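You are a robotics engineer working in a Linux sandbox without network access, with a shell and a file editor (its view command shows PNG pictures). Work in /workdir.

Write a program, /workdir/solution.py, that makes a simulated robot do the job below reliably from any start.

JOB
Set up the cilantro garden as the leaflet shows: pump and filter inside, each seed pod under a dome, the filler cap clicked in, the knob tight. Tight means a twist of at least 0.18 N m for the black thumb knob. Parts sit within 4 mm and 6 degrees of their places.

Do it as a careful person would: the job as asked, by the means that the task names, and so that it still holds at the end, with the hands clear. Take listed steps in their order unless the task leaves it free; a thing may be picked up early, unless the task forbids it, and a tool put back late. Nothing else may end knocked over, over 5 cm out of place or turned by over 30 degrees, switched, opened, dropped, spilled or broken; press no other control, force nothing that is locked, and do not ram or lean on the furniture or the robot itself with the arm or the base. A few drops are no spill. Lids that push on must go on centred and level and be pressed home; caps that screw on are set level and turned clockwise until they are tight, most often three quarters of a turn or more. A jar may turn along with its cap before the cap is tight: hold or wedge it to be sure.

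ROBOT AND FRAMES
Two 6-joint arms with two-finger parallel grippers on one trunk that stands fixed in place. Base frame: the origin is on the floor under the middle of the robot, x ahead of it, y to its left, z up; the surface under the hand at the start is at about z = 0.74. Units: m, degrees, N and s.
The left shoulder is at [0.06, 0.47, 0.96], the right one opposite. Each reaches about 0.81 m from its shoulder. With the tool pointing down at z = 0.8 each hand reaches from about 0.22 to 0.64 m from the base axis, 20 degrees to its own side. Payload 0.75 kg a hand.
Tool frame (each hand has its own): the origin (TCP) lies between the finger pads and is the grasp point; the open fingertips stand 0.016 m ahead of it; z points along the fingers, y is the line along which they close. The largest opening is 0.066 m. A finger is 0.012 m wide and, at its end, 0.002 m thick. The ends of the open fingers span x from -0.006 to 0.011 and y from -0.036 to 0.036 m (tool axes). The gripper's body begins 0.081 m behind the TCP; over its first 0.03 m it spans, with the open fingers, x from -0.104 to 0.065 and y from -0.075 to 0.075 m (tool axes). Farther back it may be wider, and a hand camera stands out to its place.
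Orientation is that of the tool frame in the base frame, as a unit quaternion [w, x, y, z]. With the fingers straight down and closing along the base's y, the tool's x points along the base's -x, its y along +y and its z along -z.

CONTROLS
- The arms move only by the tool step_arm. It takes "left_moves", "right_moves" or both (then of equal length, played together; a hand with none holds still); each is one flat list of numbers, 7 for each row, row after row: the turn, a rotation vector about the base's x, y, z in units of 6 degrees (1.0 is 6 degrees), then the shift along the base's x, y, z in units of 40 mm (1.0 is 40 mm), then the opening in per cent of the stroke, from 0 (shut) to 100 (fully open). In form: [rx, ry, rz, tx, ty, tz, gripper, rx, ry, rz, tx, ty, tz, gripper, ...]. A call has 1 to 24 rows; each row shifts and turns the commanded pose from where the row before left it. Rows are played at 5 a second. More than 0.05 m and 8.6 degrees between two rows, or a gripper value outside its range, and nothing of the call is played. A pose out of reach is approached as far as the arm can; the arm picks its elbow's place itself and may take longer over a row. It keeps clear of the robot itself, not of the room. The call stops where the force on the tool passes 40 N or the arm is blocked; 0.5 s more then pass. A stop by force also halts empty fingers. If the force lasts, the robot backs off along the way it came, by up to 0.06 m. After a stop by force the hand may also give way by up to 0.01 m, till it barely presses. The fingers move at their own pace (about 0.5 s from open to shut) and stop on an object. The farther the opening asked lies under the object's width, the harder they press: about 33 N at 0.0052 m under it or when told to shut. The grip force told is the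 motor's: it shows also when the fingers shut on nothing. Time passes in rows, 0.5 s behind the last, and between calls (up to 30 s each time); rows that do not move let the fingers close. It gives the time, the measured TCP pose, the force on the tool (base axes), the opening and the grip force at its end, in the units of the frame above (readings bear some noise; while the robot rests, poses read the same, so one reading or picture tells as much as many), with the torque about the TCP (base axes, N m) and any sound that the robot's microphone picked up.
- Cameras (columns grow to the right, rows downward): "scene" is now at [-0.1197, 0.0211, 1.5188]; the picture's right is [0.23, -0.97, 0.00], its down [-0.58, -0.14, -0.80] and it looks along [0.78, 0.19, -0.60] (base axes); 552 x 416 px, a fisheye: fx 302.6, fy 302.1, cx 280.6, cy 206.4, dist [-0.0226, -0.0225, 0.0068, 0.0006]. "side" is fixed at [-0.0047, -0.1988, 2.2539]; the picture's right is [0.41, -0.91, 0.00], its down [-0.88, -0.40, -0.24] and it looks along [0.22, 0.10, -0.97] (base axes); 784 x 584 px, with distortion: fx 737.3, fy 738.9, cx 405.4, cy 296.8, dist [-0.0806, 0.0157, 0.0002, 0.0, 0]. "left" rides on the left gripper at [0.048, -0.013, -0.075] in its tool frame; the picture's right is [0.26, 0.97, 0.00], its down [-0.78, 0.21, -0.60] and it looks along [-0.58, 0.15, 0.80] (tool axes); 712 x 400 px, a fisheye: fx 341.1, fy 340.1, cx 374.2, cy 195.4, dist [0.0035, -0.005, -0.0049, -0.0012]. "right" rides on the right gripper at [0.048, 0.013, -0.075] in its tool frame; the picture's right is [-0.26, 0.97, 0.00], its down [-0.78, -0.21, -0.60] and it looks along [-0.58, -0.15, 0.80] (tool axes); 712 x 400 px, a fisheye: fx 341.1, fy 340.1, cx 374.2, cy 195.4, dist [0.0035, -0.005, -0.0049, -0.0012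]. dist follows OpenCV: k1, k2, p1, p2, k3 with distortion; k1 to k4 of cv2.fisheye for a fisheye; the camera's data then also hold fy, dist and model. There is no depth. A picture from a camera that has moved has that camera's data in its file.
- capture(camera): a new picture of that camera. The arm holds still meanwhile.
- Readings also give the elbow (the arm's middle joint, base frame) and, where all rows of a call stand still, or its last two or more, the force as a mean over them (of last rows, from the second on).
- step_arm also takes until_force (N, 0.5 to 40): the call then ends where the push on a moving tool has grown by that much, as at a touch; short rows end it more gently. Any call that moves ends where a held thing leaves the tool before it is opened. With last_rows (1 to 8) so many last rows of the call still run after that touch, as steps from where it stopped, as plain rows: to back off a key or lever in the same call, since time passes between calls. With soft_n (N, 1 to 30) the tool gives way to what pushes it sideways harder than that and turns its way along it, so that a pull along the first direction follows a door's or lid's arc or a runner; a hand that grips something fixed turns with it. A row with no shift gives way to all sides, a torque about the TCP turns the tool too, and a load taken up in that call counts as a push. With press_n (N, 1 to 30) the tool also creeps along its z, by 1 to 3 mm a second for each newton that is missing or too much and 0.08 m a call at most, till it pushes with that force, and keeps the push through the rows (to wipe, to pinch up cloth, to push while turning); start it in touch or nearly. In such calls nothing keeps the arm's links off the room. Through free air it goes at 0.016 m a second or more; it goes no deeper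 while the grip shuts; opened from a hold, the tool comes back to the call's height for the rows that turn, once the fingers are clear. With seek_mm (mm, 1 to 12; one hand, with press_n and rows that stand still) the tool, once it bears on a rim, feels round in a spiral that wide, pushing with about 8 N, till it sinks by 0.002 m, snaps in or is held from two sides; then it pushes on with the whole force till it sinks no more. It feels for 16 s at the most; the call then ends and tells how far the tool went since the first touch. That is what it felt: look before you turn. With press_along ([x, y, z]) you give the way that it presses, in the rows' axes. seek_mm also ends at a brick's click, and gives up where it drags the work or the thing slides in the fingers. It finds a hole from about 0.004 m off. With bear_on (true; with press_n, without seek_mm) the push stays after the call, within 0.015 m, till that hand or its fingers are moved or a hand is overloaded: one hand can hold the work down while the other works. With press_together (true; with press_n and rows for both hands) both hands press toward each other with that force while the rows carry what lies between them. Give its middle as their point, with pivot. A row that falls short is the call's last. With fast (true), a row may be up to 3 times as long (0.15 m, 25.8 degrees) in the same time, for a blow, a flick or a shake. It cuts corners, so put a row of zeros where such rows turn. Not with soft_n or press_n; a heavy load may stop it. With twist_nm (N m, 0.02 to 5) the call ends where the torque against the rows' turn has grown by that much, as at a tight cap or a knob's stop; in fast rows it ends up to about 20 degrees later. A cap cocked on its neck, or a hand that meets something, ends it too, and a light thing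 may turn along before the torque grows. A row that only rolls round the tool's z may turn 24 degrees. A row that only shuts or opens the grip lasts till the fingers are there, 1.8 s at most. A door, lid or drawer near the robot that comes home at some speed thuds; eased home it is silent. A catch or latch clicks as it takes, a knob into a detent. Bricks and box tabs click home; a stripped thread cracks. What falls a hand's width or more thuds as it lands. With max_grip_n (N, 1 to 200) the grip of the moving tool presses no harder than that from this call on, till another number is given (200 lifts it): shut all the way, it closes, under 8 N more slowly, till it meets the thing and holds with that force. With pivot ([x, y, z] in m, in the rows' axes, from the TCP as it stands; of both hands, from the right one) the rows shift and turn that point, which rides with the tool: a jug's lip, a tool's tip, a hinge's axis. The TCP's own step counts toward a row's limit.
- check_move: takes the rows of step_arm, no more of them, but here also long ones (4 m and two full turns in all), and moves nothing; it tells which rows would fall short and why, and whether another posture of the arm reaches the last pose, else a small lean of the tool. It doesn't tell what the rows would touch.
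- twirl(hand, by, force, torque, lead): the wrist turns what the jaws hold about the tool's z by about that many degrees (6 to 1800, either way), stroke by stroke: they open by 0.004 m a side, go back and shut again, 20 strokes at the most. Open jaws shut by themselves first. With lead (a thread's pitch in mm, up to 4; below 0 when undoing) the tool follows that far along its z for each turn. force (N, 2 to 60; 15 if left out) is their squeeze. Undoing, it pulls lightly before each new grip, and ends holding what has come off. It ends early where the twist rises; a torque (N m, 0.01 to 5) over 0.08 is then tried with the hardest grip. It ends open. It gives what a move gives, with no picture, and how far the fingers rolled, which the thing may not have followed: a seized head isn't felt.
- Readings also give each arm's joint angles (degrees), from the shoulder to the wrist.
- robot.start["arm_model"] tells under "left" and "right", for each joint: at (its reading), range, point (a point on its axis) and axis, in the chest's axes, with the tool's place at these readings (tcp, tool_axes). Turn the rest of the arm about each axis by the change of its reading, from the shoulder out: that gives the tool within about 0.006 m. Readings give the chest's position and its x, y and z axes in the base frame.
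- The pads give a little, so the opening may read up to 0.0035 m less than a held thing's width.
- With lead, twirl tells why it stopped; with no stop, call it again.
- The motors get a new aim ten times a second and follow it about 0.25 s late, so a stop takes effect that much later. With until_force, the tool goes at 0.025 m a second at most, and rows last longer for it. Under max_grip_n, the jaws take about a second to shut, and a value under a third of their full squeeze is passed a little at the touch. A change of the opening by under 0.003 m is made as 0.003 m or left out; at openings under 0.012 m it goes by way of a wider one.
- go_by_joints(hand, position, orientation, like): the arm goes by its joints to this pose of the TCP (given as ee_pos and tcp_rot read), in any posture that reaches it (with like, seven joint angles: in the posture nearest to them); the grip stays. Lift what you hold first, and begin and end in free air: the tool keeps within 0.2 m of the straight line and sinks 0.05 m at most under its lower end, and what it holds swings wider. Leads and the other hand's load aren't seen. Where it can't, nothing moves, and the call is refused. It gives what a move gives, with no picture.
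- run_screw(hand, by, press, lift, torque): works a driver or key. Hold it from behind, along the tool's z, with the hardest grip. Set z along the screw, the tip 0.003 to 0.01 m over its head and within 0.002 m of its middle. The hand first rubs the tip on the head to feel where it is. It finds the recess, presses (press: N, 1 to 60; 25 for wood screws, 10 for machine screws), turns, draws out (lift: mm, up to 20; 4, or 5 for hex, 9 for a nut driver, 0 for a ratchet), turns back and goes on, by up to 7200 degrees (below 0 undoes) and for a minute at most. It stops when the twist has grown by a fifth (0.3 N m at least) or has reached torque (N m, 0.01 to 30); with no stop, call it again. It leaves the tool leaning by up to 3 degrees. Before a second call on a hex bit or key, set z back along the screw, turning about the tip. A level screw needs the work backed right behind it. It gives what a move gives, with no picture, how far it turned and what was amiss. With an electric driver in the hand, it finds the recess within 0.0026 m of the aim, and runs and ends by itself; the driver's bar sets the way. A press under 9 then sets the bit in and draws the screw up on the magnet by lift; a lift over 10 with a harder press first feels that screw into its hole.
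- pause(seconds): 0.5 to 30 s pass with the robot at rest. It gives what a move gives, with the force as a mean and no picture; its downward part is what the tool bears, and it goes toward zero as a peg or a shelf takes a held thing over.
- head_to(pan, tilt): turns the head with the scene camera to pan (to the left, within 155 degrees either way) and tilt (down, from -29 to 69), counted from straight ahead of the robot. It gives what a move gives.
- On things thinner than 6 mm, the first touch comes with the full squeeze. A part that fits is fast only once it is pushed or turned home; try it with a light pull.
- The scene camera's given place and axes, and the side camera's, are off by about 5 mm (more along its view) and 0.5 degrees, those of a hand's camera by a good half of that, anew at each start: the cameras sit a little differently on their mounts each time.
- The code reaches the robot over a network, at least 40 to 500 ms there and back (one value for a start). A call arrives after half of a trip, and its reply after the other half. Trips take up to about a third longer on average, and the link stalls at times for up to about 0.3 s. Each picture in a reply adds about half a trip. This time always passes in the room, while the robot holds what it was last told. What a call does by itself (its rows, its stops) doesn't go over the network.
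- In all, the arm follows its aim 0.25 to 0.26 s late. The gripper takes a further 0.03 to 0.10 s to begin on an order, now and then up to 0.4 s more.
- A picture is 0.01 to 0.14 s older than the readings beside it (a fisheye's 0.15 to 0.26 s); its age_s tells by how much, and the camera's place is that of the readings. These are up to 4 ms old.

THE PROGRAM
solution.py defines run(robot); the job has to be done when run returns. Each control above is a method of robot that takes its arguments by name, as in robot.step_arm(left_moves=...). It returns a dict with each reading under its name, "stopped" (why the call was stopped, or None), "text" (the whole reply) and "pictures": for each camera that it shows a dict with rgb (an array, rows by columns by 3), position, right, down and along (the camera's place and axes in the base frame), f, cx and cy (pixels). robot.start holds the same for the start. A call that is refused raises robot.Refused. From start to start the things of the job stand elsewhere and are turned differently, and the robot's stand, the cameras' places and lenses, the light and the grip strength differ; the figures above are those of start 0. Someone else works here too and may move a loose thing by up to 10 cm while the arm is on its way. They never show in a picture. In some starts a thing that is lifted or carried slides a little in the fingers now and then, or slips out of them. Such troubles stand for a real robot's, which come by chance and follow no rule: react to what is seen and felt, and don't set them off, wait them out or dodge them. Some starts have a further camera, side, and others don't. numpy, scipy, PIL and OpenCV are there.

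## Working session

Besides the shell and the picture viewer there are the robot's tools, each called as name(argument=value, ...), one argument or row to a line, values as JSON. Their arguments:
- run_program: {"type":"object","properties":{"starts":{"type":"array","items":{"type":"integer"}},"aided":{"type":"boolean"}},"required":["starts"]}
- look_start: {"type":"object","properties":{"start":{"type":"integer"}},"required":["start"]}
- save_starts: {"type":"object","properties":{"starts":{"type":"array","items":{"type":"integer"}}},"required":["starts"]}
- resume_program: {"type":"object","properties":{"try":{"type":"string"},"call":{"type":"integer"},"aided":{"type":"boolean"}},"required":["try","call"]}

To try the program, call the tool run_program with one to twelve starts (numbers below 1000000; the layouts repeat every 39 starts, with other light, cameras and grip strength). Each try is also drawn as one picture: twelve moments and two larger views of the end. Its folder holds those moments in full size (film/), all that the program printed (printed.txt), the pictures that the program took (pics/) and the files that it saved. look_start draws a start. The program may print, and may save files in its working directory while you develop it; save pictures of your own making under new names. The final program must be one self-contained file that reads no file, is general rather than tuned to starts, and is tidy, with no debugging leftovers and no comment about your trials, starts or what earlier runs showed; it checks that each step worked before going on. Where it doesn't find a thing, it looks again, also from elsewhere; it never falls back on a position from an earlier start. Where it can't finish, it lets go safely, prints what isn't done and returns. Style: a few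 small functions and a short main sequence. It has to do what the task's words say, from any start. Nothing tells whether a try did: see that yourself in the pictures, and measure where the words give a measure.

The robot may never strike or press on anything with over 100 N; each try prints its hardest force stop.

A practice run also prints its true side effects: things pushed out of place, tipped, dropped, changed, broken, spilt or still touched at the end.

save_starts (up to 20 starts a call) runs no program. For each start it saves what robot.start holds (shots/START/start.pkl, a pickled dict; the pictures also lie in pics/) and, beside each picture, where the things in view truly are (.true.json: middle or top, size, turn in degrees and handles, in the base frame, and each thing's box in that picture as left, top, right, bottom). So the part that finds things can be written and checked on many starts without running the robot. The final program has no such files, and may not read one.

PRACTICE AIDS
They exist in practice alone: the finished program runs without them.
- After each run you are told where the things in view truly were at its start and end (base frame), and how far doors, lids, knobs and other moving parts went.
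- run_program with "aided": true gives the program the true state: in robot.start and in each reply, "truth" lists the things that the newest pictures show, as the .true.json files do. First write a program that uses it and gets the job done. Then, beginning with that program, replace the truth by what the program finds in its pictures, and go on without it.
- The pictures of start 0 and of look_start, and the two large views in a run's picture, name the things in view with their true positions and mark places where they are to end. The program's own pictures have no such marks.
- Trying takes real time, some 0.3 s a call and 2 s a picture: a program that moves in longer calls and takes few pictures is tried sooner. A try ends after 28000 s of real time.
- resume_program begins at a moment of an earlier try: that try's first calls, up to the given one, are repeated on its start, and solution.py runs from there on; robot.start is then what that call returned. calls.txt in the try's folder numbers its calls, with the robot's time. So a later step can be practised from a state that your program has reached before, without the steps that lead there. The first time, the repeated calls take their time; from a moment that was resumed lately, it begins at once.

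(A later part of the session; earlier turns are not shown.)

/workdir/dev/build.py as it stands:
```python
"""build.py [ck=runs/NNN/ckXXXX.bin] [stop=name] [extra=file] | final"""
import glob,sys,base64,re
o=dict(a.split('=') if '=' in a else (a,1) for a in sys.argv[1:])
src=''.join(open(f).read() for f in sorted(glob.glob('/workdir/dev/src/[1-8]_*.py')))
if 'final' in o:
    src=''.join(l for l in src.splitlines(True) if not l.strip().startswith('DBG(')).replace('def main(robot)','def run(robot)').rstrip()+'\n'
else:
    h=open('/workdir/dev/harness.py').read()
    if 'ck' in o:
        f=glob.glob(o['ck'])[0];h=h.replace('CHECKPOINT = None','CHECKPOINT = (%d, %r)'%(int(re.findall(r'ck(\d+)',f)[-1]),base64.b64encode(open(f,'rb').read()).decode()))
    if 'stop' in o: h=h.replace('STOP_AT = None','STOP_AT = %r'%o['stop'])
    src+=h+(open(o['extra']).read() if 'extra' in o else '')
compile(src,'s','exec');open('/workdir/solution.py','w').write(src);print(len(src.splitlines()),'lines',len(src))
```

```bash
cd /workdir/dev; cat src/6*
```

```text
# ---------------------------------------------------------------- planning

LEANS = np.arange(-130, 131, 10)
SLACK, RELEASE, HOVER = 0.012, 0.006, 0.05
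NO_WAY = 1e3


class Trouble(Exception):
    """A step did not work. It may name the thing that has to be looked at again."""

    def __init__(self, message, thing=None):
        super().__init__(message)
        self.thing = thing


def strain(arm, poses):
    """What it costs an arm to hold its tool at these poses: little, unless a joint is near its end."""
    q = arm.joints(poses)
    margin = np.minimum(q - LOWEST, HIGHEST - q).min(-1)
    return np.where(margin > 3, np.maximum(0, 1 - margin / 25) ** 2 * 3, NO_WAY)


def effort(world, arm, poses, gap, *but):
    """What it costs to grip or let go at each of these tool poses."""
    cost = strain(arm, poses) + strain(arm, raised(poses, 0.04)) / 3 + ((180 - lean(poses)) / 30) ** 2
    fine = (cost < NO_WAY / 3) & (lean(poses) > 112)
    points = hand_points(gap)
    clear = world.clearance(carried(poses[fine], np.vstack([points, points[::3] - [0, 0, 0.03]])), *but)
    cost[fine] += np.where(clear > 0.001, np.maximum(0, 1 - clear / 0.007) ** 2 * 3, NO_WAY)
    return np.where(fine, cost, NO_WAY)


def best_grasp(world, thing, goal, arms=None, at_home=False):
    """The cheapest way to carry a thing to a pose: its cost, the arm, the tool in the thing's frame and the width."""
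    kind, best = thing.kind, (NO_WAY, None, None, None)
    for arm, (grip, width) in itertools.product(arms or world.arms, kind.grips):
        tools = kind.turns[:, None] @ grip @ spin(1, 180 - LEANS) @ inv(PAD)
        if strain(arm, thing.pose @ tools).min() < NO_WAY:
            pick = effort(world, arm, thing.pose @ tools, min(OPEN, width + SLACK))
            place = effort(world, arm, goal @ tools, width + RELEASE, thing).min(0)
            if at_home:
                place[LEANS != 0 if kind is KNOB else tools[0, :, 2, 0] < -0.55] = NO_WAY
            cost = pick + place + 40 * norm((grip[:3, 3] - kind.shape.middle) * [1, 1, kind is POST])
            k = np.unravel_index(cost.argmin(), cost.shape)
            if cost[k] < best[0]:
                best = cost[k], arm, tools[k], width
    return best


def free_spots(world, thing, near, taken=()):
    """Poses on the table where a thing could wait, the best first."""
    free = world.wood.copy()
    for points in [apply(t.pose, t.shape.points) for t in world.things if t is not thing] + list(taken):
        cv2.fillConvexPoly(free, cv2.convexHull(cells(points)[:, ::-1].copy()), 0)
    free[FIELD[..., 0] < 0.22] = 0
    room, shape = cv2.distanceTransform(free, cv2.DIST_L2, 5) * CELL, thing.shape
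    reach = np.min([norm((FIELD - shoulder(side))[..., :2], axis=2) for side in SIGN], 0)
    worth = 5 * np.minimum(room, shape.radius + 0.045) - norm((FIELD - near)[..., :2], axis=2) - 3 * np.maximum(0, reach - 0.52)
    worth[room < min(shape.radius, 0.04) + 0.012] = -9
    rest = pose(-apply(thing.kind.rest, shape.middle) * [1, 1, 0]) @ thing.kind.rest
    while worth.max() > -9:
        i, j = np.unravel_index(worth.argmax(), worth.shape)
        cv2.circle(worth, (int(j), int(i)), 10, -9, -1)
        for yaw in [0] if len(thing.kind.turns) == ROUND else range(0, 360, 45):
            T = pose(FIELD[i, j] + [0, 0, TABLE], (0, 0, yaw)) @ rest
            if room[tuple(cells(apply(T, shape.points)).T)].min() > 0.012:
                yield T


# ---------------------------------------------------------------- moving and looking

def check_grip(arm):
    if arm.load and arm.gap < arm.width - 0.008:
        thing, arm.load = arm.load, None
        thing.pose = arm.hand() @ arm.held
        raise Trouble(f"the {thing.kind.name} slipped out of the fingers", thing)


def lifted(arm, T, level):
    """The pose T, raised as near to this level as the arm can."""
    poses = np.array([raised(T, height) for height in np.linspace(0, max(0, level - T[2, 3]), 12)])
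    return poses[np.cumprod(strain(arm, poses[1:]) < NO_WAY).sum()]


def route(world, arm, start, end):
    """The joint places of a way that goes up, across as low and as directly as is clear, and down."""
    points, ways = hand_points(max(arm.gap, arm.opening / 100 * OPEN))[::2], []
    if arm.load:
        points = np.vstack([points, apply(arm.held, arm.load.shape.points[::3])])
    wanted = 0.008 if np.abs(arm.joints(end) - arm.joints(start)).max() < 8 else 0.022
    for rise, bow in sorted(grid(np.arange(0, 0.25, 0.02), (0, 0.06, 0.12)), key=sum):
        a, b = (lifted(arm, T, min(start[2, 3], end[2, 3]) + rise) for T in (start, end))
        way = arm.curved(a, b, bow)
        q = np.linspace([arm.joints(a)] + way[:-1], way, 4)[1:].reshape(-1, 6)
        beyond = max(0, (LOWEST - q).max(), (q - HIGHEST).max())
        clear = world.clearance(carried(arm.hand(q), points), slack=wanted - 0.002).min() - 0.002 * beyond
        ways.append((clear - (rise + bow) / 50, a, way, b))
        if clear > wanted:
            break
    DBG("route", rise, bow, clear, beyond)
    _, a, way, b = ways[-1] if clear > wanted else max(ways, key=lambda w: w[0])
    up, down_ = (arm.straight(U, V, 0.035) if abs((U - V)[2, 3]) > 0.002 else [] for U, V in ((start, a), (b, end)))
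    return up + way + down_


def travel(world, arm, T):
    """Takes the tool and its load to a pose, clear of everything between."""
    for other in world.arms:
        if other is not arm and not other.parked:
            park(world, other)
    arm.parked = False
    stopped = arm.play(route(world, arm, arm.hand(), T))
    check_grip(arm)
    if stopped:
        raise Trouble(f"the {arm.side} arm was stopped on its way: {stopped}")


def park(world, arm):
    arm.parked, arm.opening = True, arm.opening if arm.load else 100
    travel(world, arm, down((0.25, 0.42 * SIGN[arm.side], 1.1)))
    arm.parked = True


def look(world, arm):
    """Takes a picture with the hand, and learns from all known things in it."""
    view = world.picture(arm)
    world.sight(view)
    world.adjust()
    view.pose = view.shot.camera()
    return view


def locate(world, view, thing, loose=False):
    """Where this view shows a thing that should stand at its known place, or None."""
    doubt = [0.004, 0.004, 0.003, 3, 3, 4] if loose else [0.003, 0.003, 0.001, 0.4, 0.4, 2]
    fits = [view.fit(thing.shape, thing.pose, doubt, span, world.hidden(thing), pose(thing.middle()))
            for span in (None, [0.008, 0.008, 0, 0, 0, 0.2 / thing.shape.radius * (len(thing.kind.turns) < ROUND)])]
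    T, share, _ = fits[int(fits[1][1] > fits[0][1] + 0.03)]
    DBG("locate", view, thing, T, share)
    return T if share > (0.25 if thing.kind is DOME else 0.35) else None


def check_hold(world, arm, view):
    """Measures how the load lies in the fingers. It may have slid down in them."""
    view.free, free = view.bare, view.free
    hand, shape, hidden = arm.hand(), arm.load.shape, world.hidden()
    fits = [(view.fit(shape, raised(hand @ arm.held, -slid), [0.0015, 0.0007, 0.002, 1, 2, 1], None, hidden, hand @ PAD), odds)
            for slid, odds in ((0, 0), (0.004, 0.02), (0.008, 0.04))]
    fits.append((view.fit(shape, hand @ arm.held, [0.003, 0.0007, 0.003, 2, 5, 2], [0.007, 0, 0.007, 0, 10, 0], hidden,
                          hand @ PAD), 0.1))
    (T, share, _), _ = max(fits, key=lambda fit: fit[0][1] - fit[1])
    DBG("hold", view, arm.load, T, share, hand @ arm.held)
    view.free = free
    if share > 0.3:
        arm.held = inv(hand) @ T


# ---------------------------------------------------------------- handling

def pick(world, thing, arm, tool, width):
    arm.opening = 100
    travel(world, arm, backed(thing.pose @ tool, HOVER))
    seen = locate(world, look(world, arm), thing)
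    if seen is None:
        raise Trouble(f"the {thing.kind.name} is not where it was", thing)
    arm.opening = min(100, 100 * (width + SLACK) / OPEN)
    arm.line(backed(seen @ tool, 0.03))
    arm.settle(backed(seen @ tool, 0.03), 0.002, 1)
    arm.line(backed(seen @ tool, 0.002), pace=0.012)
    arm.settle(seen @ tool, 0.0013)
    arm.spread(0, max_grip_n=thing.kind.squeeze)
    DBG("grip", arm, thing, seen @ tool)
    if not width - 0.005 < arm.gap < width + 0.003:
        arm.spread(width + SLACK)
        arm.line(backed(arm.hand(), HOVER))
        raise Trouble(f"the fingers missed the {thing.kind.name}", thing)
    held = inv(arm.hand()) @ seen
    held[1, 3] = inv(tool)[1, 3]
    arm.load, arm.held, arm.width = world.take(thing), held, width
    arm.line(raised(arm.hand(), 0.03), pace=0.015)
    check_grip(arm)


def best_turn(world, arm, goal, heights):
    """Of the poses at which the load looks the same as at goal, the one that the arm reaches best."""
    goals = goal @ arm.load.kind.turns
    tools = goals @ inv(arm.held)
    cost = effort(world, arm, raised(tools, heights[0]), arm.width + RELEASE) + strain(arm, raised(tools, heights[1]))
    return arm.load.kind.turns[np.argmin(cost + np.abs(arm.joints(tools) - arm.q)[:, 5] / 300)]


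def let_go(world, arm):
    thing = arm.load
    thing.pose = arm.hand() @ arm.held
    arm.spread(arm.width + RELEASE)
    arm.load = None
    world.things.append(thing)
    start = arm.hand(arm.meant)
    arm.line(backed(start, 0.02), backed(start, HOVER), pace=0.015)
    arm.spread(OPEN)
    return thing


def set_down(world, arm, goal):
    goal = goal @ best_turn(world, arm, goal, (0, 0.03))
    travel(world, arm, raised(goal, 0.02) @ inv(arm.held))
    check_hold(world, arm, look(world, arm))
    arm.line(raised(goal, 0.008) @ inv(arm.held))
    arm.settle(raised(goal, 0.008) @ inv(arm.held), 0.002)
    arm.line(raised(goal, -0.001) @ inv(arm.held), pace=0.004)
    arm.settle(raised(goal, -0.001) @ inv(arm.held), 0.002, 1)
    thing = let_go(world, arm)
    thing.pose = flatten(thing.pose, goal)
    look(world, arm)


def put_aside(world, thing, near, taken=(), then=None):
    """Moves a thing to a free spot; with then, to one from which it can be carried on to that pose."""
    start, plans = thing.pose, []
    for spot in itertools.islice(free_spots(world, thing, near, taken), 60):
        plan = best_grasp(world, thing, spot)
        if then is not None and plan[0] < NO_WAY:
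            thing.pose = spot
            plan = (plan[0] + best_grasp(world, thing, then, at_home=True)[0],) + plan[1:]
            thing.pose = start
        plans += [(plan, spot)] * int(plan[0] < NO_WAY)
        if len(plans) > 5:
            break
    if not plans:
        raise Trouble(f"there is no way to move the {thing.kind.name}")
    plan, spot = min(plans, key=lambda p: p[0][0])
    pick(world, thing, *plan[1:])
    set_down(world, plan[1], spot)


def enter(world, arm, goal, steps):
    """Takes the load through the steps of an entry, and tells whether it got in."""
    turns = arm.load.kind.turns
    turn = turns[effort(world, arm, goal @ turns @ steps[1][0] @ inv(turns) @ inv(arm.held), arm.width).argmin()]
    way = [(goal @ turn @ T @ inv(arm.held @ turn), (goal @ turn)[:3, :3] @ force) for T, force in steps]
    first, last = way[0][0], way[-1][0]
    if arm.push is None:
        arm.line(raised(first, max(0, (arm.hand() - first)[2, 3] - 0.004)), first, pace=0.012)
        arm.settle(first, 0.001)
        DBG("over", arm, goal, first)
    arm.work(*way[arm.push is None:])
    DBG("in", arm, goal, last)
    return ((last - arm.hand()) @ arm.held)[:3, 3] @ unit(way[-1][1]) < 0.0035


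def lower(world, arm, goal):
    """Takes the load down into its seat at goal, and tells whether it got there."""
    kind = arm.load.kind

    def tool(height):
        return raised(goal, height) @ inv(arm.held)

    def above(height):
        return (inv(goal) @ arm.hand() @ arm.held)[2, 3] - height
    if not kind.entries:
        arm.line(tool(kind.depth + 0.004))
        arm.settle(tool(kind.depth + 0.004), 0.0013)
        DBG("over", arm, goal, tool(kind.depth + 0.004))
    if not all(enter(world, arm, goal, steps) for steps in kind.entries):
        return False
    while above(kind.drop) > 0.025:
        height = above(0.02)
        if arm.work((tool(height), (0, 0, 0)), pace=0.007) or above(height) > 0.01:
            return False
    arm.work((tool(kind.drop), (0, 0, 0)), *[(tool(kind.drop), (0, 0, -kind.push))] * 2, pace=0.007)
    DBG("in", arm, goal, tool(kind.drop))
    return above(kind.drop) < (0.016 if kind is KNOB else 0.004 if kind.drop else 0.0025)


def over(base, home, kind):
    return raised(base.pose @ home, kind.depth + 0.014)


def sight_base(world, view, base):
    seen = locate(world, view, base, loose=base.kind in (POST, LAMP))
    if seen is None:
        raise Trouble(f"the {base.kind.name} is not where it was", base)
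    return seen


def rehearse(world, arm, T, base):
    """Sights a base with the empty hand from where its load will hide it. Gives the shot and the base's pose in it."""
    arm.opening = 100
    travel(world, arm, T)
    view = look(world, arm)
    return view.shot, inv(view.pose) @ sight_base(world, view, base)


def recall(world, view, base, shot, seen):
    """The pose of a base that the load hides, if the head shows that the tank has stayed in its place."""
    tank = world.of(TANK)[0]
    if norm((sight_base(world, world.picture(), tank) - tank.pose)[:2, 3]) > 0.004:
        raise Trouble("the tank has moved", tank)
    T, share, _ = view.fit(base.shape, shot.camera() @ seen, [0.001, 0.001, 0.0005, 0.2, 0.2, 0.5], None, world.hidden(base))
    DBG("locate", view, base, T, share)
    DBG("recall", diff(T, shot.camera() @ seen))
    return T if share > 0.5 else shot.camera() @ seen


def insert(world, arm, base, home, rehearsal):
    """Brings the load over its home on the base, and into it."""
    kind = arm.load.kind
    home = home @ best_turn(world, arm, base.pose @ home, (kind.drop, kind.depth + 0.012))
    travel(world, arm, over(base, home, kind) @ inv(arm.held))
    for _ in range(4):
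        view = look(world, arm)
        check_hold(world, arm, view)
        seen = recall(world, view, base, *rehearsal) if rehearsal else sight_base(world, view, base)
        if lower(world, arm, seen @ home):
            if not kind.drop:
                arm.work((arm.hand(), (0, 0, -1)))
            return home
        arm.line(raised(seen @ home, kind.depth + 0.014) @ inv(arm.held), pace=0.012)
        check_grip(arm)
    raise Trouble(f"the {kind.name} did not go in", base)


def tighten(world, arm):
    for _ in range(4):
        arm.push = None
        reply = arm.note(world.robot.twirl(hand=arm.side, by=1080, force=15, torque=0.3, lead=0.8))
        DBG("twirl", reply["text"][-600:], arm.hand())
        if reply["stopped"]:
            return


def check_seat(world, arm, thing, base):
    """Looks whether a thing sits at its home. If it does not, it counts as loose again."""
    for _ in range(2):
        view = look(world, arm)
        seen, under = locate(world, view, thing, loose=True), locate(world, view, base)
        if seen is not None:
            miss = inv((base.pose if under is None else under) @ thing.seat) @ seen
            DBG("seat", thing.kind.name, mm(miss), "%.1f" % (1e3 * norm(apply(miss, thing.shape.middle) - thing.shape.middle)))
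            if norm(apply(miss, thing.shape.middle) - thing.shape.middle) < 0.004 and lean(miss) < 6:
                return
        arm.line(lifted(arm, arm.hand(), arm.hand()[2, 3] + 0.02) @ pose((0.015, 0, 0)))
    thing.home = thing.seat = None
    raise Trouble(f"the {thing.kind.name} does not sit in its place", thing)


def install(world, kind, home):
    base = world.of(kind.on)[0]
    goal = base.pose @ raised(home, kind.drop)
    plans = [(best_grasp(world, thing, goal, at_home=True), thing) for thing in world.of(kind) if thing.home is None]
    if not plans:
        raise Trouble(f"a {kind.name} is missing")
    plan, thing = min(plans, key=lambda p: p[0][0])
    if plan[0] >= NO_WAY:
        put_aside(world, thing, goal[:3, 3], then=goal)
        plan = best_grasp(world, thing, goal, at_home=True)
        if plan[0] >= NO_WAY:
            raise Trouble(f"the {kind.name} can't be brought to its place", thing)
    arm = plan[1]
    DBG("plan", thing, plan)
    rehearsal = rehearse(world, arm, over(base, home, kind) @ plan[2], base) if kind in (DECK, LAMP) else None
    pick(world, thing, *plan[1:])
    seat = insert(world, arm, base, home, rehearsal)
    if kind is KNOB:
        tighten(world, arm)
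    let_go(world, arm)
    thing.pose, thing.home, thing.seat = base.pose @ seat, home, seat
    check_seat(world, arm, thing, base)
```

```bash
cd /workdir/dev; cat src/7* src/8*; cat fake.py
```

```text
# ---------------------------------------------------------------- bringing the tank within reach

BENCH = 0.315 + 0.03j
SHELF = pose((0.115, 0.0, 0.833))
PINCHES = [(complex(x, y), 0) for x in (-0.1, -0.055, 0.055, 0.1) for y in (-0.0571, 0.0571)] + [
    (-0.0571j, 0), (-0.1463, 90), (0.1463, 90)]


def track_garden(world):
    """Finds the tank with all that is on it again, from the head. Gives that view."""
    for arm in world.arms:
        if not arm.parked:
            park(world, arm)
    view, garden = world.picture(), world.garden()
    top = garden[0] if len(garden) < 4 else world.of(DECK)[0]
    hidden, fits = hidden_by([world.plate]), []
    for x, y, yaw in grid((0, -0.07, 0.07), (0, -0.07, 0.07), (0, -14, 14, -28, 28)):
        T = pose(top.pose[:3, 3] + [x, y, 0], (0, 0, yaw)) @ pose(-top.pose[:3, 3]) @ top.pose
        fits.append(view.fit(top.shape, T, [0.04, 0.04, 0.001, 0.1, 0.1, 8], [0.04, 0.04, 0, 0, 0, 8], hidden))
    T, share, _ = max(fits, key=lambda fit: fit[1])
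    DBG("locate", view, top, T, share)
    if share < 0.3:
        raise Trouble("the tank is lost")
    world.move_garden(flatten(T, top.pose) @ inv(top.pose))
    return view


def slide(place, turn, pinch, shift):
    """The tank's place and turn (complex numbers) after a point of it is pulled along a straight line."""
    lever = pinch * turn
    before = np.angle(lever * np.conj(shift))
    after = 2 * np.arctan(np.tan(before / 2) * np.exp(-np.abs(shift * lever) / (np.abs(lever) ** 2 + 0.09 ** 2)))
    swing = np.exp(1j * (after - before))
    return place + lever + shift - lever * swing, turn * swing


def tank_pose(place, turn):
    return pose((place.real, place.imag, TABLE), (0, 0, np.angle(turn, deg=True)))


def off_bench(place, turn):
    socket = np.abs(place + 0.044j * turn - complex(*shoulder("left")[:2]))
    return np.abs(place - BENCH) + 0.12 * np.abs(turn.real) + 2 * np.maximum(0, socket - 0.54)


def reachable(*points):
    spans = [np.abs(np.array(np.broadcast_arrays(*points)) - complex(*shoulder(side)[:2])) for side in SIGN]
    return np.any([span.max(0) < 0.585 for span in spans], 0) & (points[-1].real > 0.25)


def pulls(world, tank):
    """Plans of two pulls that bring the tank to the bench, the best first.

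    Gives for each the first pinch, the tank's poses in the first pull and in both, and the things in the way."""
    start = complex(*tank.pose[:2, 3]), complex(*tank.pose[:2, 0])
    spots, span = np.array([p for p, _ in PINCHES]), np.arange(-0.3, 0.301, 0.015)
    k, shift = (x.ravel() for x in np.meshgrid(np.arange(len(spots)), (span[:, None] + 1j * span).ravel()))
    held = start[0] + spots[k] * start[1]
    k, shift = (x[reachable(held, held + shift) & (np.abs(shift) > 0.01)] for x in (k, shift))
    place, turn = (x[:, None] for x in slide(*start, spots[k], shift))
    held, goal = place + spots * turn, BENCH + spots * 1j * np.sign(turn.imag)
    second = np.where(reachable(held, goal) & (off_bench(place, turn) > 0.012), goal - held, 0)
    cost = (8 * np.maximum(0.01, off_bench(*slide(place, turn, spots, second))) + off_bench(place, turn) / 2
            + np.abs(shift)[:, None] + np.abs(second) + 0.1 * (second != 0))
    i, j = np.unravel_index(np.argsort(cost, None)[:4000], cost.shape)
    shares = np.linspace(0, 1, 9)
    places, turns = np.concatenate([slide(*start, spots[k[i], None], shift[i, None] * shares),
                                    slide(place[i], turn[i], spots[j, None], second[i, j, None] * shares)], 2)
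    others = [thing for thing in world.things if thing not in world.garden() and thing.pose[2, 3] < 0.8]
    gaps = []
    for thing in others:
        rim = apply(thing.pose, thing.shape.points[::len(thing.shape.points) // 16]) @ [1, 1j, 0]
        local = (rim - places[..., None]) / turns[..., None]
        gaps.append(np.maximum(np.abs(local.real) - 0.152, np.abs(local.imag) - 0.06).min(2))
    gaps = np.array(gaps)
    blocked = gaps[..., 1:].min(2) < np.clip(gaps[..., 0] - 0.002, 0.012, 0.025)
    corners = places[..., None] + turns[..., None] * (grid((-0.152, 0, 0.152), (-0.06, 0.06)) @ [1, 1j])
    room = world.room[tuple(np.moveaxis(cells(np.stack([corners.real, corners.imag, 0 * corners.real], -1)), -1, 0))].min(2)
    fine = (room.min(1) > min(0.02, room[0, 0] - 0.004)) & (corners.real.min((1, 2)) > 0.215)
    cost = cost[i, j] + np.array([0.1 + 2 * thing.shape.radius for thing in others]) @ blocked + 5 * ~fine
    for n in np.argsort(cost)[:300]:
        poses = [tank_pose(*state) for state in zip(places[n], turns[n])]
        yield PINCHES[k[i[n]]], poses[:9], poses, [thing for thing, hit in zip(others, blocked[:, n]) if hit]


def best_pinch(world, tank, pinch, poses, blockers):
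    """The arm and the tool's pose in the tank's frame for a pull, or None."""
    grips = pose((pinch[0].real, pinch[0].imag, 0.043)) @ spin(2, pinch[1] + np.array([0, 180]))
    tools = (grips[:, None] @ spin(1, 180 + np.array([-20, -10, 0, 10, 20])) @ inv(PAD)).reshape(-1, 4, 4)
    path = np.array(poses)[::2, None] @ tools
    costs = np.array([effort(world, arm, path, 0.024, tank, *blockers).sum(0)
                      + NO_WAY * (np.abs(np.diff(arm.joints(path), axis=0)).max((0, 2)) > 90) for arm in world.arms])
    side, k = np.unravel_index(costs.argmin(), costs.shape)
    return (world.arms[side], tools[k]) if costs.min() < NO_WAY else None


def pull(world, tank, arm, tool, poses):
    arm.opening = 100
    travel(world, arm, backed(tank.pose @ tool, 0.07))
    seen = locate(world, look(world, arm), tank)
    if seen is None:
        return
    arm.opening = 100 * 0.026 / OPEN
    arm.line(backed(seen @ tool, 0.045))
    arm.settle(backed(seen @ tool, 0.045), 0.003, 1)
    arm.line(seen @ tool, pace=0.012)
    arm.settle(seen @ tool, 0.002, 2)
    arm.spread(0, max_grip_n=200)
    arm.line(*(T @ tool for T in poses[1:]), pace=0.012)
    lag = (poses[-1] @ tool - arm.hand())[:3, 3] * [1, 1, 0]
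    DBG("pull", arm, poses[-1] @ tool)
    arm.shift(lag, 3)
    arm.shift(-0.8 * lag, 2)
    world.move_garden(poses[-1] @ inv(tank.pose))
    arm.spread(0.026)
    arm.line(backed(arm.hand(), 0.06), pace=0.015)


def bring_tank(world):
    """Pulls the tank to where both hands reach all of it. The deck waits on the robot's base meanwhile."""
    for _ in range(24):
        tank, deck = world.of(TANK)[0], world.of(DECK)[0]
        if off_bench(complex(*tank.pose[:2, 3]), complex(*tank.pose[:2, 0])) < 0.025:
            return
        if deck.pose[2, 3] < 0.8:
            spot = SHELF @ spin(2, 90 * np.sign(deck.pose[1, 0]))
            plan = best_grasp(world, deck, raised(spot, 0.008))
            DBG("plan", deck, plan)
            pick(world, deck, *plan[1:])
            set_down(world, plan[1], spot)
        for pinch, poses, swept, blockers in pulls(world, tank):
            how = best_pinch(world, tank, pinch, poses, blockers)
            if how and all(best_grasp(world, thing, thing.pose)[0] < NO_WAY for thing in blockers):
                break
        else:
            raise Trouble("there is no way to pull the tank near")
        DBG("pulls", pinch, swept, blockers, how)
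        if blockers:
            side = -1 if blockers[0].kind in (BASKET, POD, DOME) else 1
            taken = [apply(T, TANK.shape.points * [1.12, 1.3, 1]) for T in swept]
            put_aside(world, blockers[0], (0.4, 0.35 * side, 0), taken)
        else:
            pull(world, tank, *how, poses)
            track_garden(world)
    raise Trouble("the tank does not come near")


# ---------------------------------------------------------------- the job

OUTLOOKS = [(0.27, 0.38, 0.97, 0, -20), (0.42, 0.38, 0.97, 0, -5), (0.42, 0.2, 0.97, 0, 0), (0.27, 0.2, 0.97, 10, -20),
            (0.33, 0.05, 0.95, 55, 0), (0.4, 0.1, 0.93, -10, 25), (0.4, 0.1, 0.96, -55, 0)]


def survey(world):
    for arm in world.arms:
        arm.play(arm.curved(arm.hand(), down((0.25, 0.42 * SIGN[arm.side], 1.1))))
    world.robot.head_to(pan=0, tilt=55)
    views = [world.picture()]
    for arm in world.arms:
        sign = SIGN[arm.side]
        for x, y, z, yaw, pitch in OUTLOOKS:
            T = down((x, sign * y, z), sign * (np.degrees(np.arctan2(y - 0.47, x - 0.06)) + yaw), pitch)
            arm.play(arm.curved(arm.hand(), T))
            views.append(world.picture(arm))
        arm.play(arm.curved(arm.hand(), down((0.25, 0.42 * sign, 1.1))))
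    world.survey(views)


def look_around(world, arm, place):
    """Views of the hand from above, around a place."""
    views, way = [], (place - shoulder(arm.side))[:2]
    yaw = np.degrees(np.arctan2(way[1], way[0]))
    for turn, reach in ((0, 0.07), (-50, 0), (50, 0)):
        x, y = shoulder(arm.side)[:2] + unit(way) * np.clip(norm(way) + reach, 0.25, 0.52)
        T = down((x, y, 0.95), yaw + turn, np.clip(200 * (norm(way) + reach - 0.52), 0, 30))
        T = raised(T, 0.07 * (world.clearance(apply(T, hand_points(OPEN))) < 0.03))
        if strain(arm, T) < NO_WAY:
            arm.opening = 100
            travel(world, arm, T)
            views.append(world.picture(arm))
    return views


def recover(world, thing):
    """Frees the hands and maps anew what may have moved."""
    views = [track_garden(world)]
    for arm in world.arms:
        if arm.load:
            spots = [SHELF @ spin(2, yaw) for yaw in (90, -90)] if arm.load.kind is DECK else itertools.islice(
                free_spots(world, arm.load, arm.load.middle()), 300)
            for spot in spots:
                tools = raised(spot, 0.008) @ arm.load.kind.turns @ inv(arm.held)
                if effort(world, arm, tools, arm.width + RELEASE).min() < NO_WAY:
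                    set_down(world, arm, spot)
                    break
            else:
                raise Trouble(f"there is no place to put the {arm.load.kind.name} down")
    if thing and thing not in world.garden():
        if thing in world.things:
            world.take(thing)
        arm = min(world.arms, key=lambda a: norm(thing.middle() - shoulder(a.side)))
        views += look_around(world, arm, thing.middle())
    world.find(views)
    for view in views:
        world.sight(view)
    world.adjust()
    DBG("map", world)


def attempt(world, step, *arguments):
    trouble = None
    for _ in range(4):
        try:
            if trouble:
                recover(world, trouble.thing)
            return step(world, *arguments)
        except Trouble as newest:
            trouble = newest
            print("Trouble:", trouble)
    raise trouble


def finish(world):
    for kind in STEPS:
        for home in kind.homes:
            if not any(thing.home is home for thing in world.things):
                DBG("step", world, kind.name)
                attempt(world, put_in, kind, home)
    for arm in world.arms:
        park(world, arm)


def put_in(world, kind, home):
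    if world.of(DECK) and world.of(DECK)[0].home is None:
        bring_tank(world)
    install(world, kind, home)


def main(robot):
    world = World(robot)
    survey(world)
    DBG("step", world, "surveyed")
    finish(world)
import lib
from lib import *
from scipy.spatial.transform import Rotation as Rot
class Sim:
    class Refused(Exception): pass
    def __init__(s):
        s.start=FakeRobot.start;s.T={d:forward(d,q_of(s.start,d)) for d in SIGN};s.gap={d:.066 for d in SIGN};s.t=0;s.n=0;s.width=.03
    def reply(s):
        r={'stopped':None,'text':''};s.t+=.8;s.n+=1
        for d in SIGN:
            x,y,z,w=Rot.from_matrix(s.T[d][:3,:3]).as_quat();r.update({d+'_ee_pos':s.T[d][:3,3].copy(),d+'_tcp_rot':[w,x,y,z],d+'_finger_gap':s.gap[d],d+'_force':[0,0,0],d+'_torque':[0,0,0]})
        return r
    def step_arm(s,**k):
        for d in SIGN:
            for r in np.reshape(k.get(d+'_moves',[]),(-1,7)):
                assert norm(r[:3])*6<=8.6 and norm(r[3:6])*.04<=.05,r
                p=s.T[d][:3,3]+r[3:6]*.04;s.T[d]=pose(turn=r[:3]*6)@s.T[d];s.T[d][:3,3]=p;s.t+=.2;s.gap[d]=r[6]*.00066 or s.width
        return s.reply()
    def pause(s,seconds): s.t+=seconds-.5;return s.reply()
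    def twirl(s,**k): return dict(s.reply(),stopped='tight')
lib.FRICTION=FRICTION*1e-3;lib.FRICTION_BY_REACH=0;lib.STIFFNESS=STIFFNESS*1e3
lib.look=lambda w,a:w.robot.pause(.5);lib.locate=lambda w,v,t,loose=0:t.pose;lib.check_hold=lambda w,a,v:0;lib.check_seat=lib.rehearse=lambda *a:None
def tg(w):
    for a in w.arms:
        if not a.parked: park(w,a)
lib.track_garden=tg
_pick=lib.pick
def pick(w,t,a,tool,width): w.robot.width=width;_pick(w,t,a,tool,width)
lib.pick=pick
def rec(w,t): raise SystemExit
lib.recover=rec
def D(k,*a):
    if k=='plan': print('%s%s%.1f@%d'%(a[0].kind.name,a[1][1].side[0],a[1][0],w.robot.t),end=' ')
    if k=='route' and (a[1] or a[2]<.008 or a[0]>.2 or a[3]): print('[rise %.2f bow %.2f clear %.3f beyond %.0f]'%a,end=' ')
lib.DBG=D
for st in map(int,sys.argv[1:]):
    w,V=offline(st);w.robot=Sim()
    for a in w.arms: a.robot=w.robot;a.parked=False
    t0=time.time();finish(w);print('\n',st,'calls',w.robot.n,'sim %.0f'%w.robot.t,'cpu %.0f'%(time.time()-t0))
```

```bash
cd /workdir/dev; . ~/.env; cat lib.py; cat sh.py; cat ed.py; ls ../runs; ls ../shots; ls ../start0 ../start0/pics
```

```text
import glob,pickle,sys,time
def DBG(*a): pass
exec(''.join(open(f).read() for f in sorted(glob.glob('/workdir/dev/src/[1-8]_*.py'))))
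from plot import grid as sheet, panel
np.set_printoptions(precision=4, suppress=True, linewidth=170)
def bright(im,g=.75,top=230): return np.clip(255*(im/top)**g,0,255).astype(np.uint8)
def draw(view,items,scale=2,crop=None,hidden=None):
    im=cv2.resize(bright(view.rgb),None,fx=scale,fy=scale,interpolation=cv2.INTER_CUBIC);pts=[]
    for k,(shape,T) in enumerate(items):
        P,D=view.edges(shape,T,hidden);uv=(view.project(P)+.5)*scale-.5;pts.append(uv)
        for u in uv: cv2.circle(im,tuple(np.round(u*16).astype(int)),12,[(255,0,255),(0,255,255),(255,255,0),(0,255,0)][k%4],-1,cv2.LINE_AA,4)
    if crop:
        c=np.vstack(pts);c=(c.min(0)+c.max(0))/2 if len(c) else np.array([356,200])*scale
        im=cv2.getRectSubPix(im,crop,tuple(float(v) for v in np.round(c)))
    return im
def label(im,t): cv2.putText(im,str(t),(4,14),0,.45,(255,255,255),3);cv2.putText(im,str(t),(4,14),0,.45,(200,0,0),1);return im
def show(ims,n): sheet(ims,n,'/workdir/tmp/m.png')
NAMES={'garden tank':'tank','green deck':'deck','water pump':'pump','blue filter':'filter','net basket':'basket','cilantro seed pod':'pod','clear dome':'dome'}
def truths(l): return [(NAMES[t['name']],pose([*t['centre'][:2],t['foot_top_z'][0]],[0,0,t['yaw']])) for t in l['truth']]
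class Fake:
    def __init__(s,start): s.start=start
BY={k.name:k for ks in KINDS for k in ks}
def surveyed(st):
    Vs,Ts,wood=pickle.load(open(f'/workdir/tmp/sv_{st}.pkl','rb'));V=[]
    for lens,T,free in Vs: v=View(lens);v.pose=T;v.free=free;V.append(v)
    return V,[Thing(BY[n],T) for n,T in Ts],wood
class FakeRobot:
    start=pickle.load(open('/workdir/shots/0/start.pkl','rb'))
def offline(st):
    V,T,maps=surveyed(st);w=World(FakeRobot);w.things=T;w.wood,w.room,w.table=maps;w.bare=w.wood>0;return w,V

def spied(run):
    import ast
    L=open(glob.glob(f'/workdir/runs/{run}*/spy.txt')[0]).read().split('\n');out={}
    for a,b in zip(L[::2],L[1::2]):
        d={'head':a,'text':b}
        for part in b.strip().split(' | '):
            k,_,v=part.partition(': ')
            try: d[k]=ast.literal_eval(v)
            except Exception: pass
        out[int(a.split()[0])]=d
    return out
def q_of(r,side):
    w,*ax=r[side+'_tcp_rot'];return backward(side,pose(r[side+'_ee_pos'],unit(np.array(ax))*2*np.degrees(np.arctan2(norm(ax),w))))
def jac(side,q):
    T=forward(side,q);out=[]
    for d in np.eye(6)*1e-3:
        U=forward(side,q+d);out.append(np.r_[(U-T)[:3,3],np.radians(untwist(U@inv(T))[3:])]/np.radians(1e-3))
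    return np.array(out).T
def ck(run,n):
    import zlib,io
    d={'robot':FakeRobot}
    for k in [k for ks in KINDS+[(PLATE,)] for k in ks]:
        d['k'+k.name],d['s'+k.name]=k,k.shape
        for i,h in enumerate(k.homes): d['h%d'%i+k.name]=h
    for nm,c in globals().items():
        if isinstance(c,type): d['c'+nm]=c
    u=pickle.Unpickler(io.BytesIO(zlib.decompress(open(glob.glob(f'/workdir/runs/{run}*/ck{n:04d}.bin')[0],'rb').read())));u.persistent_load=d.get;return u.load()
"""sh.py run n1 n2 ... [s=scale] [c=WxH] [k=cols] : overlays"""
from lib import *
def shots(run):
    d=glob.glob(f'/workdir/runs/{run}*')[0];S=pickle.load(open(d+'/shots.pkl','rb'))
    for s in S: s['dir']=d
    return S
def view_of(s):
    v=View(dict(s['lens'],rgb=cv2.imread(s['dir']+'/'+s['file'])[...,::-1].copy()));v.pose=s['pose'];v.free=np.unpackbits(s['free'])[:v.free.size].reshape(v.free.shape);return v
if __name__=='__main__':
    o=dict(a.split('=') for a in sys.argv[1:] if '=' in a);a=[x for x in sys.argv[1:] if '=' not in x];ims=[];cache={}
    run=a[0]
    for n in a[1:]:
        if ':' in n: run,n=n.split(':')
        if run not in cache: cache[run]=shots(run)
        S=[s for s in cache[run] if s['n']==int(n)];v=view_of(S[-1]);sc=float(o.get('s',1.5))
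        if len(S)>1: v.free=np.max([view_of(s).free for s in S],0)
        items=[(BY[k].shape,T) for s in S for k,T in s['items']]
        if 'all' in o: items+=[(BY[k].shape,T) for k,T in S[-1]['things']]
        im=draw(v,[] if 'raw' in o else items,sc)
        if 'c' in o:
            c=tuple(map(int,o['c'].split('x')));ctr=v.project(apply(items[0][1],items[0][0].middle))*sc if items else np.array([356,200])*sc
            im=cv2.getRectSubPix(im,c,tuple(float(round(x)) for x in ctr))
        ims.append(label(im,run+' '+n+' '+' '.join(s['tag'] for s in S[1:])))
    show(ims,int(o.get('k',2)))
import glob
def P(n): return glob.glob(f'/workdir/dev/src/{n}_*.py')[0] if isinstance(n,int) else n
def sub(p,a,b,n=1):
    p=P(p);s=open(p).read();assert a in s,(p,a);open(p,'w').write(s.replace(a,b,n))
def between(p,a,b,new):
    p=P(p);s=open(p).read();i=s.index(a);j=s.index(b,i) if b else len(s);open(p,'w').write(s[:i]+new+s[j:])
002_start1
003_start0
004_start0
005_start0
006_start0
007_start9
008_start11
008_start9
010_start4
011_start11
012_start2
012_start47
012_start48
012_start5
012_start6
012_start7
013_start6
014_start47
015_start47
016_start0
016_start1
016_start10
016_start11
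016_start2
016_start3
016_start4
016_start5
016_start6
016_start7
016_start8
016_start9
017_start9
018_start9
019_start9
020_start2
020_start5
020_start9
0
1
10
11
2
3
4
5
6
7
8
9
../start0:
pics

../start0/pics:
000_left.json
000_left.png
000_right.json
000_right.png
000_scene.json
000_scene.png
000_side.json
000_side.png
```

View /workdir/start0/pics/000_scene.png

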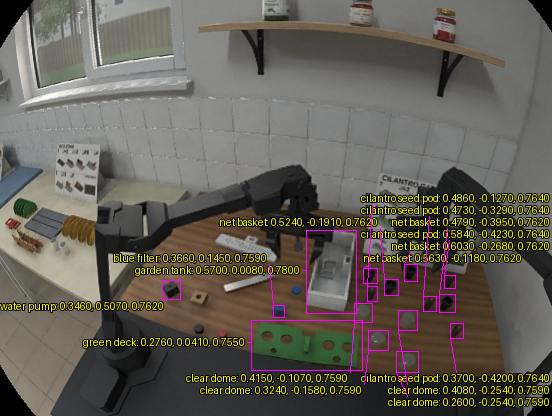

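```bash
cd /workdir/dev; . ~/.env; python build.py ck=../runs/019_start9/ck0554.bin; tail -40 ../runs/019_start9/log.txt
```

```text
1620 lines 492318
 632  1094 locate  tank share 0.00 [0.0 0.0 0.0 | 0.0 0.0 0.0]
Trouble: the tank is not where it was
 634  1098 locate  deck share 0.54 [1.6 0.1 -0.1 | -0.0 -0.0 -0.1]
 637  1106 hold    post share 0.88 [-0.2 0.1 1.0 | 0.3 -0.1 0.1]
 644  1114 map     22 things
 644  1114 plan    post <329 649 747 y-0 l90> cost 6.0 ('left', '<328 546 758 y90 l150>', 0.026)
 647  1117 locate  post share 0.89 [-0.3 0.0 0.1 | 0.0 0.1 0.1]
 651  1122 grip    post left gap 25.0 grip 33.2 [1.1 0.7 0.2 | 0.2 0.0 0.2]
   call 653 step_arm {'left_moves': 24} stopped stopped in row 6 (left hand): the held thing left the tool; the commanded pose is now the measured one sound None
   new keys {'stopped in row 6 (left hand)': 'the held thing left the tool; the commanded pose is now the measured one'}
Trouble: the post slipped out of the fingers
 655  1130 locate  deck share 0.53 [1.5 0.1 -0.1 | -0.0 -0.0 -0.2]
 664  1146 found   post <316 644 747 y7 l90> 0.23
 664  1146 map     22 things
 664  1146 plan    post <313 644 747 y8 l90> cost 6.0 ('left', '<328 542 758 y98 l150>', 0.026)
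 667  1155 locate  post share 0.41 [0.6 -7.7 0.2 | -0.0 0.0 -0.0]
 671  1160 grip    post left gap 13.0 grip 33.0 [1.0 0.1 -0.7 | 0.1 0.1 -0.1]
Trouble: the fingers missed the post
Traceback (most recent call last):
  File "solution.py", line 1600, in run
    SPY.n, WORLD = CHECKPOINT[0], loads(base64.b64decode(CHECKPOINT[1])); finish(WORLD)
                                                                          ~~~~~~^^^^^^^
  File "solution.py", line 1496, in finish
    attempt(world, put_in, kind, home)
    ~~~~~~~^^^^^^^^^^^^^^^^^^^^^^^^^^^
  File "solution.py", line 1488, in attempt
    raise trouble
  File "solution.py", line 1484, in attempt
    return step(world, *arguments)
  File "solution.py", line 1504, in put_in
    install(world, kind, home)
    ~~~~~~~^^^^^^^^^^^^^^^^^^^
  File "solution.py", line 1259, in install
    pick(world, thing, *plan[1:])
    ~~~~^^^^^^^^^^^^^^^^^^^^^^^^^
  File "solution.py", line 1088, in pick
    raise Trouble(f"the fingers missed the {thing.kind.name}", thing)
<run_path>.Trouble: the fingers missed the post

END call 673 clock 1162 real time 1411 cpu 82
```

resume_program(
  try="019_start9",
  call=554,
  aided=true,
)

```text
start 9: the program ran to its end; ended at 1222 s after 111 calls; force stops 0; side effects: none; picture: runs/021_start9/film.png
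truly, at the start (base frame, m): garden tank middle [0.427, 0.03, 0.78], turned -90.0 degrees; water pump middle [0.633, 0.193, 0.762], turned -51.0 degrees; blue filter middle [0.228, 0.486, 0.759], turned 164.0 degrees; green deck middle [0.249, 0.027, 0.755], turned -95.0 degrees; net basket middle [0.453, -0.238, 0.762], turned -133.0 degrees; cilantro seed pod middle [0.388, -0.378, 0.764], turned -36.0 degrees; clear dome middle [0.569, -0.04, 0.759], turned -158.0 degrees; net basket middle [0.544, -0.423, 0.762], turned -66.0 degrees; cilantro seed pod middle [0.472, -0.161, 0.764], turned -2.0 degrees; clear dome middle [0.265, -0.349, 0.759], turned 147.0 degrees; net basket middle [0.49, -0.345, 0.762], turned -137.0 degrees; cilantro seed pod middle [0.55, -0.131, 0.764], turned 22.0 degrees; clear dome middle [0.373, -0.231, 0.759], turned -66.0 degrees; net basket middle [0.39, -0.505, 0.762], turned 77.0 degrees; cilantro seed pod middle [0.412, -0.154, 0.764], turned -168.0 degrees; clear dome middle [0.291, -0.223, 0.759], turned -69.0 degrees
truly, at the end (base frame, m): garden tank middle [0.327, 0.035, 0.78], turned -88.0 degrees; green deck middle [0.326, 0.035, 0.821], turned -88.0 degrees; net basket middle [0.337, -0.025, 0.802], turned -101.0 degrees; cilantro seed pod middle [0.339, -0.081, 0.808], turned -4.0 degrees; clear dome middle [0.333, 0.095, 0.833], turned -142.0 degrees; net basket middle [0.329, 0.151, 0.802], turned 45.0 degrees; cilantro seed pod middle [0.328, 0.151, 0.808], turned -54.0 degrees; clear dome middle [0.337, -0.025, 0.833], turned 90.0 degrees; net basket middle [0.339, -0.08, 0.802], turned -103.0 degrees; cilantro seed pod middle [0.331, 0.094, 0.808], turned 55.0 degrees; clear dome middle [0.339, -0.081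, 0.833], turned -51.0 degrees; net basket middle [0.332, 0.095, 0.802], turned -103.0 degrees; cilantro seed pod middle [0.337, -0.025, 0.808], turned -150.0 degrees; clear dome middle [0.328, 0.151, 0.833], turned -128.0 degrees; level stick middle [0.288, 0.122, 0.802], turned 99.0 degrees; lamp post middle [0.372, 0.037, 0.87], turned 92.0 degrees
```

```bash
cd /workdir/runs/021_start9; cat log.txt
```

```text
 554     0 step    ===== post cpu 1
 554     0 plan    post <371 431 747 y-0 l90> cost 6.7 ('left', '<371 333 761 y-90 l150>', 0.026)
 558   965 locate  post share 1.00 [-0.1 -1.4 -0.3 | -0.1 -0.0 -0.1]
 562   970 grip    post left gap 25.0 grip 33.5 [1.3 0.2 -0.2 | -0.1 -0.1 -0.3]
   call 563 step_arm ['stopped in row 3 (left hand): the held thing left the tool; the commanded pose is now the measured one'] {}
Trouble: the post slipped out of the fingers
 565   976 locate  deck share 0.52 [-1.0 0.6 -0.1 | -0.0 -0.0 0.7]
 574   991 found   post <367 426 747 y-1 l90> 0.84
 574   991 map     22 things
 574   991 plan    post <367 426 747 y-1 l90> cost 6.7 ('left', '<365 328 761 y-91 l150>', 0.026)
 577   998 locate  post share 1.00 [-0.6 -1.2 -0.3 | -0.1 0.0 -0.1]
 583  1004 grip    post left gap 25.0 grip 32.9 [0.7 0.0 0.9 | 0.2 0.1 -0.2]
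 588  1019 hold    post share 0.89 [-0.3 -0.6 -3.8 | -0.2 0.4 0.1]
 588  1019 locate  tank share 0.84 [-0.4 -0.1 0.0 | -0.0 -0.0 0.1]
 589  1021 over    post to home (2.5 2.3 42.9 | 9.9 -7.3 0.2) to aim (0.3 0.1 -1.0 | -0.1 -0.3 0.2) gap 25.0 F [-1.5  4.4 -1.2] 
 590  1026 in      post to home (-0.6 -2.0 31.5 | -0.1 0.3 0.0) to aim (-0.6 -2.0 -0.5 | -0.1 0.3 0.0) gap 25.0 F [ 2.1 -2.5  1.6] 
 592  1029 in      post to home (-0.3 -0.4 -1.5 | -0.1 0.1 -0.3) to aim (-0.3 -0.4 -1.5 | -0.1 0.1 -0.3) gap 25.0 F [ 1.1  -1.87  6.16] 
 598  1035 locate  post share 0.90 [-0.4 0.1 -0.3 | 0.0 0.4 0.4]
 598  1035 locate  tank share 0.97 [-0.8 -0.0 0.7 | -0.1 -0.1 -0.1]
 598  1035 seat    post (0.1 -0.4 -1.1 | 0.5 -0.1 0.5) 1.6
 598  1035 step    ===== lamp cpu 12
 598  1035 plan    lamp <480 372 740 y-95 l0> cost 1.8 ('left', '<478 372 760 y175 l180>', 0.0445)
 601  1042 locate  post share 0.85 [-0.9 0.5 -2.0 | -0.1 0.4 -1.1]
 601  1042 route   rise 0.00 bow 0.06 clear 0.023 beyond 0
 605  1050 locate  lamp share 0.81 [-1.2 -0.2 0.2 | 0.1 0.1 0.1]
 609  1056 grip    lamp left gap 43.5 grip 32.5 [1.2 0.5 -0.3 | 0.1 -0.2 -0.3]
 610  1057 route   rise 0.22 bow 0.00 clear 0.027 beyond 0
 614  1067 hold    lamp share 0.77 [-0.3 -0.2 -0.1 | -0.1 -1.0 -0.0]
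 615  1067 locate  tank share 0.77 [1.1 0.3 0.4 | 0.0 0.1 0.0]
 615  1067 locate  post share 0.00 [-0.9 0.5 -2.0 | -0.1 0.4 -1.1]
 615  1067 recall  [0.0 0.0 0.0 | 0.0 -0.0 -0.0]
 619  1072 over    lamp to home (1.2 2.0 19.2 | -5.0 6.9 0.2) to aim (-0.4 0.4 0.2 | -0.0 -0.1 0.2) gap 43.5 F [-1.2  1.9 -1.7] 
 620  1075 in      lamp to home (-0.0 -1.0 6.2 | -0.2 0.1 0.1) to aim (-0.0 -1.0 -2.1 | -0.2 0.1 0.1) gap 43.5 F [0.7 0.6 0.1] 
 621  1078 in      lamp to home (0.1 -0.3 1.0 | -0.4 0.4 0.2) to aim (0.1 -0.3 1.0 | -0.4 0.4 0.2) gap 43.5 F [-0.4   0.34  9.82] 
 627  1085 locate  lamp share 0.84 [2.2 0.5 -2.1 | -0.1 0.4 0.1]
 627  1085 locate  post share 0.54 [3.9 1.1 -0.2 | -0.0 0.1 0.1]
 627  1085 seat    lamp (-0.6 2.0 -2.0 | 0.3 0.0 -0.0) 3.0
 627  1085 step    ===== knob cpu 17
 627  1085 plan    knob <303 345 740 y-1 l0> cost 1.4 ('left', '<304 345 761 y119 l180>', 0.03)
 627  1085 route   rise 0.00 bow 0.12 clear 0.026 beyond 0
 630  1092 locate  knob share 0.80 [0.4 0.2 -0.3 | -0.0 -0.0 0.0]
 634  1097 grip    knob left gap 27.5 grip 32.4 [1.0 -0.6 -0.9 | -0.3 -0.4 -0.6]
 635  1099 route   rise 0.22 bow 0.00 clear 0.029 beyond 0
 638  1105 hold    knob share 0.68 [0.2 -0.8 -0.2 | -0.5 -0.0 0.0]
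 638  1105 locate  lamp share 0.54 [0.3 0.2 -0.5 | 0.6 0.4 0.0]
 639  1106 over    knob to home (0.1 0.8 19.7 | -0.3 -0.1 0.2) to aim (0.3 0.7 0.7 | -0.3 -0.1 0.2) gap 27.5 F [ 4.4 -6.6  1.4] 
 640  1109 in      knob to home (-0.0 0.8 14.3 | -0.4 -2.0 0.3) to aim (-0.0 0.8 14.3 | -0.4 -2.0 0.3) gap 27.2 F [ 1.58 -2.29 10.25] 
   call 642 twirl ['heard: thud', 'stopped: the grip shut on nothing'] {'heard': 'thud'}
 642  1133 twirl   .9, 90.9, -81.3]
left_elbow: [0.1938, 0.287, 1.1651]
right_ee_pos: [0.2432, -0.4163, 1.1151]
right_tcp_rot: [-0.031, 0.015, 0.999, -0.004]
right_force: [-0.1, 0.0, 0.5]
right_mean force: [0.06, 0.09, -0.22]
right_torque: [-0.03, -0.01, 0.0]
right_finger_gap: 0.066
right_grip_force: 0.0
right_joint angles: [15.7, -28.4, 0.0, 106.5, 0.6, 105.5, 17.5]
right_elbow: [-0.0268, -0.494, 1.252]
chest position: [-0.0, -0.0001, 0.9601]
chest axes: [[1.0, 0.0, 0.0], [0.0, 1.0, 0.0], [0.0, 0.0, 1.0]]
head pan, tilt: [-0.1, 55.1]
heard: thud
fingers rolled: 120.0
strokes: 2
stopped: the grip shut on nothing <375 38 975 y44 l178>
 647  1139 locate  knob share 0.30 [7.0 0.5 -1.7 | 0.4 0.6 -0.0]
 647  1139 locate  lamp share 0.67 [1.9 2.2 -0.8 | 0.0 0.0 -0.0]
 650  1143 locate  knob share 0.32 [8.2 0.7 -0.9 | -0.0 0.5 -0.0]
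 650  1143 locate  lamp share 0.83 [2.3 2.1 -1.0 | 0.0 0.0 -0.1]
Trouble: the knob does not sit in its place
 653  1149 locate  deck share 0.52 [-1.3 -1.0 -0.1 | -0.0 -0.0 0.7]
 662  1165 found   knob <172 36 740 y-0 l0> 0.48
 662  1165 map     22 things
Trouble: there is no way to move the knob
 664  1196 locate  deck share 0.54 [-0.9 -0.6 -0.2 | -0.0 -0.0 -0.2]
 664  1196 map     22 things
Trouble: there is no way to move the knob
 665  1196 locate  deck share 0.52 [1.5 -0.1 -0.1 | -0.0 -0.0 0.6]
 665  1196 map     22 things
Trouble: there is no way to move the knob
Traceback (most recent call last):
  File "solution.py", line 1614, in run
    SPY.n, WORLD = CHECKPOINT[0], loads(base64.b64decode(CHECKPOINT[1])); finish(WORLD)
                                                                          ~~~~~~^^^^^^^
  File "solution.py", line 1512, in finish
    attempt(world, put_in, kind, home)
    ~~~~~~~^^^^^^^^^^^^^^^^^^^^^^^^^^^
  File "solution.py", line 1504, in attempt
    raise trouble
  File "solution.py", line 1500, in attempt
    return step(world, *arguments)
  File "solution.py", line 1520, in put_in
    install(world, kind, home)
    ~~~~~~~^^^^^^^^^^^^^^^^^^^
  File "solution.py", line 1269, in install
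    put_aside(world, thing, goal[:3, 3], then=goal)
    ~~~~~~~~~^^^^^^^^^^^^^^^^^^^^^^^^^^^^^^^^^^^^^^
  File "solution.py", line 1144, in put_aside
    raise Trouble(f"there is no way to move the {thing.kind.name}")
<run_path>.Trouble: there is no way to move the knob

END call 665 clock 1196 real time 555 cpu 102
```

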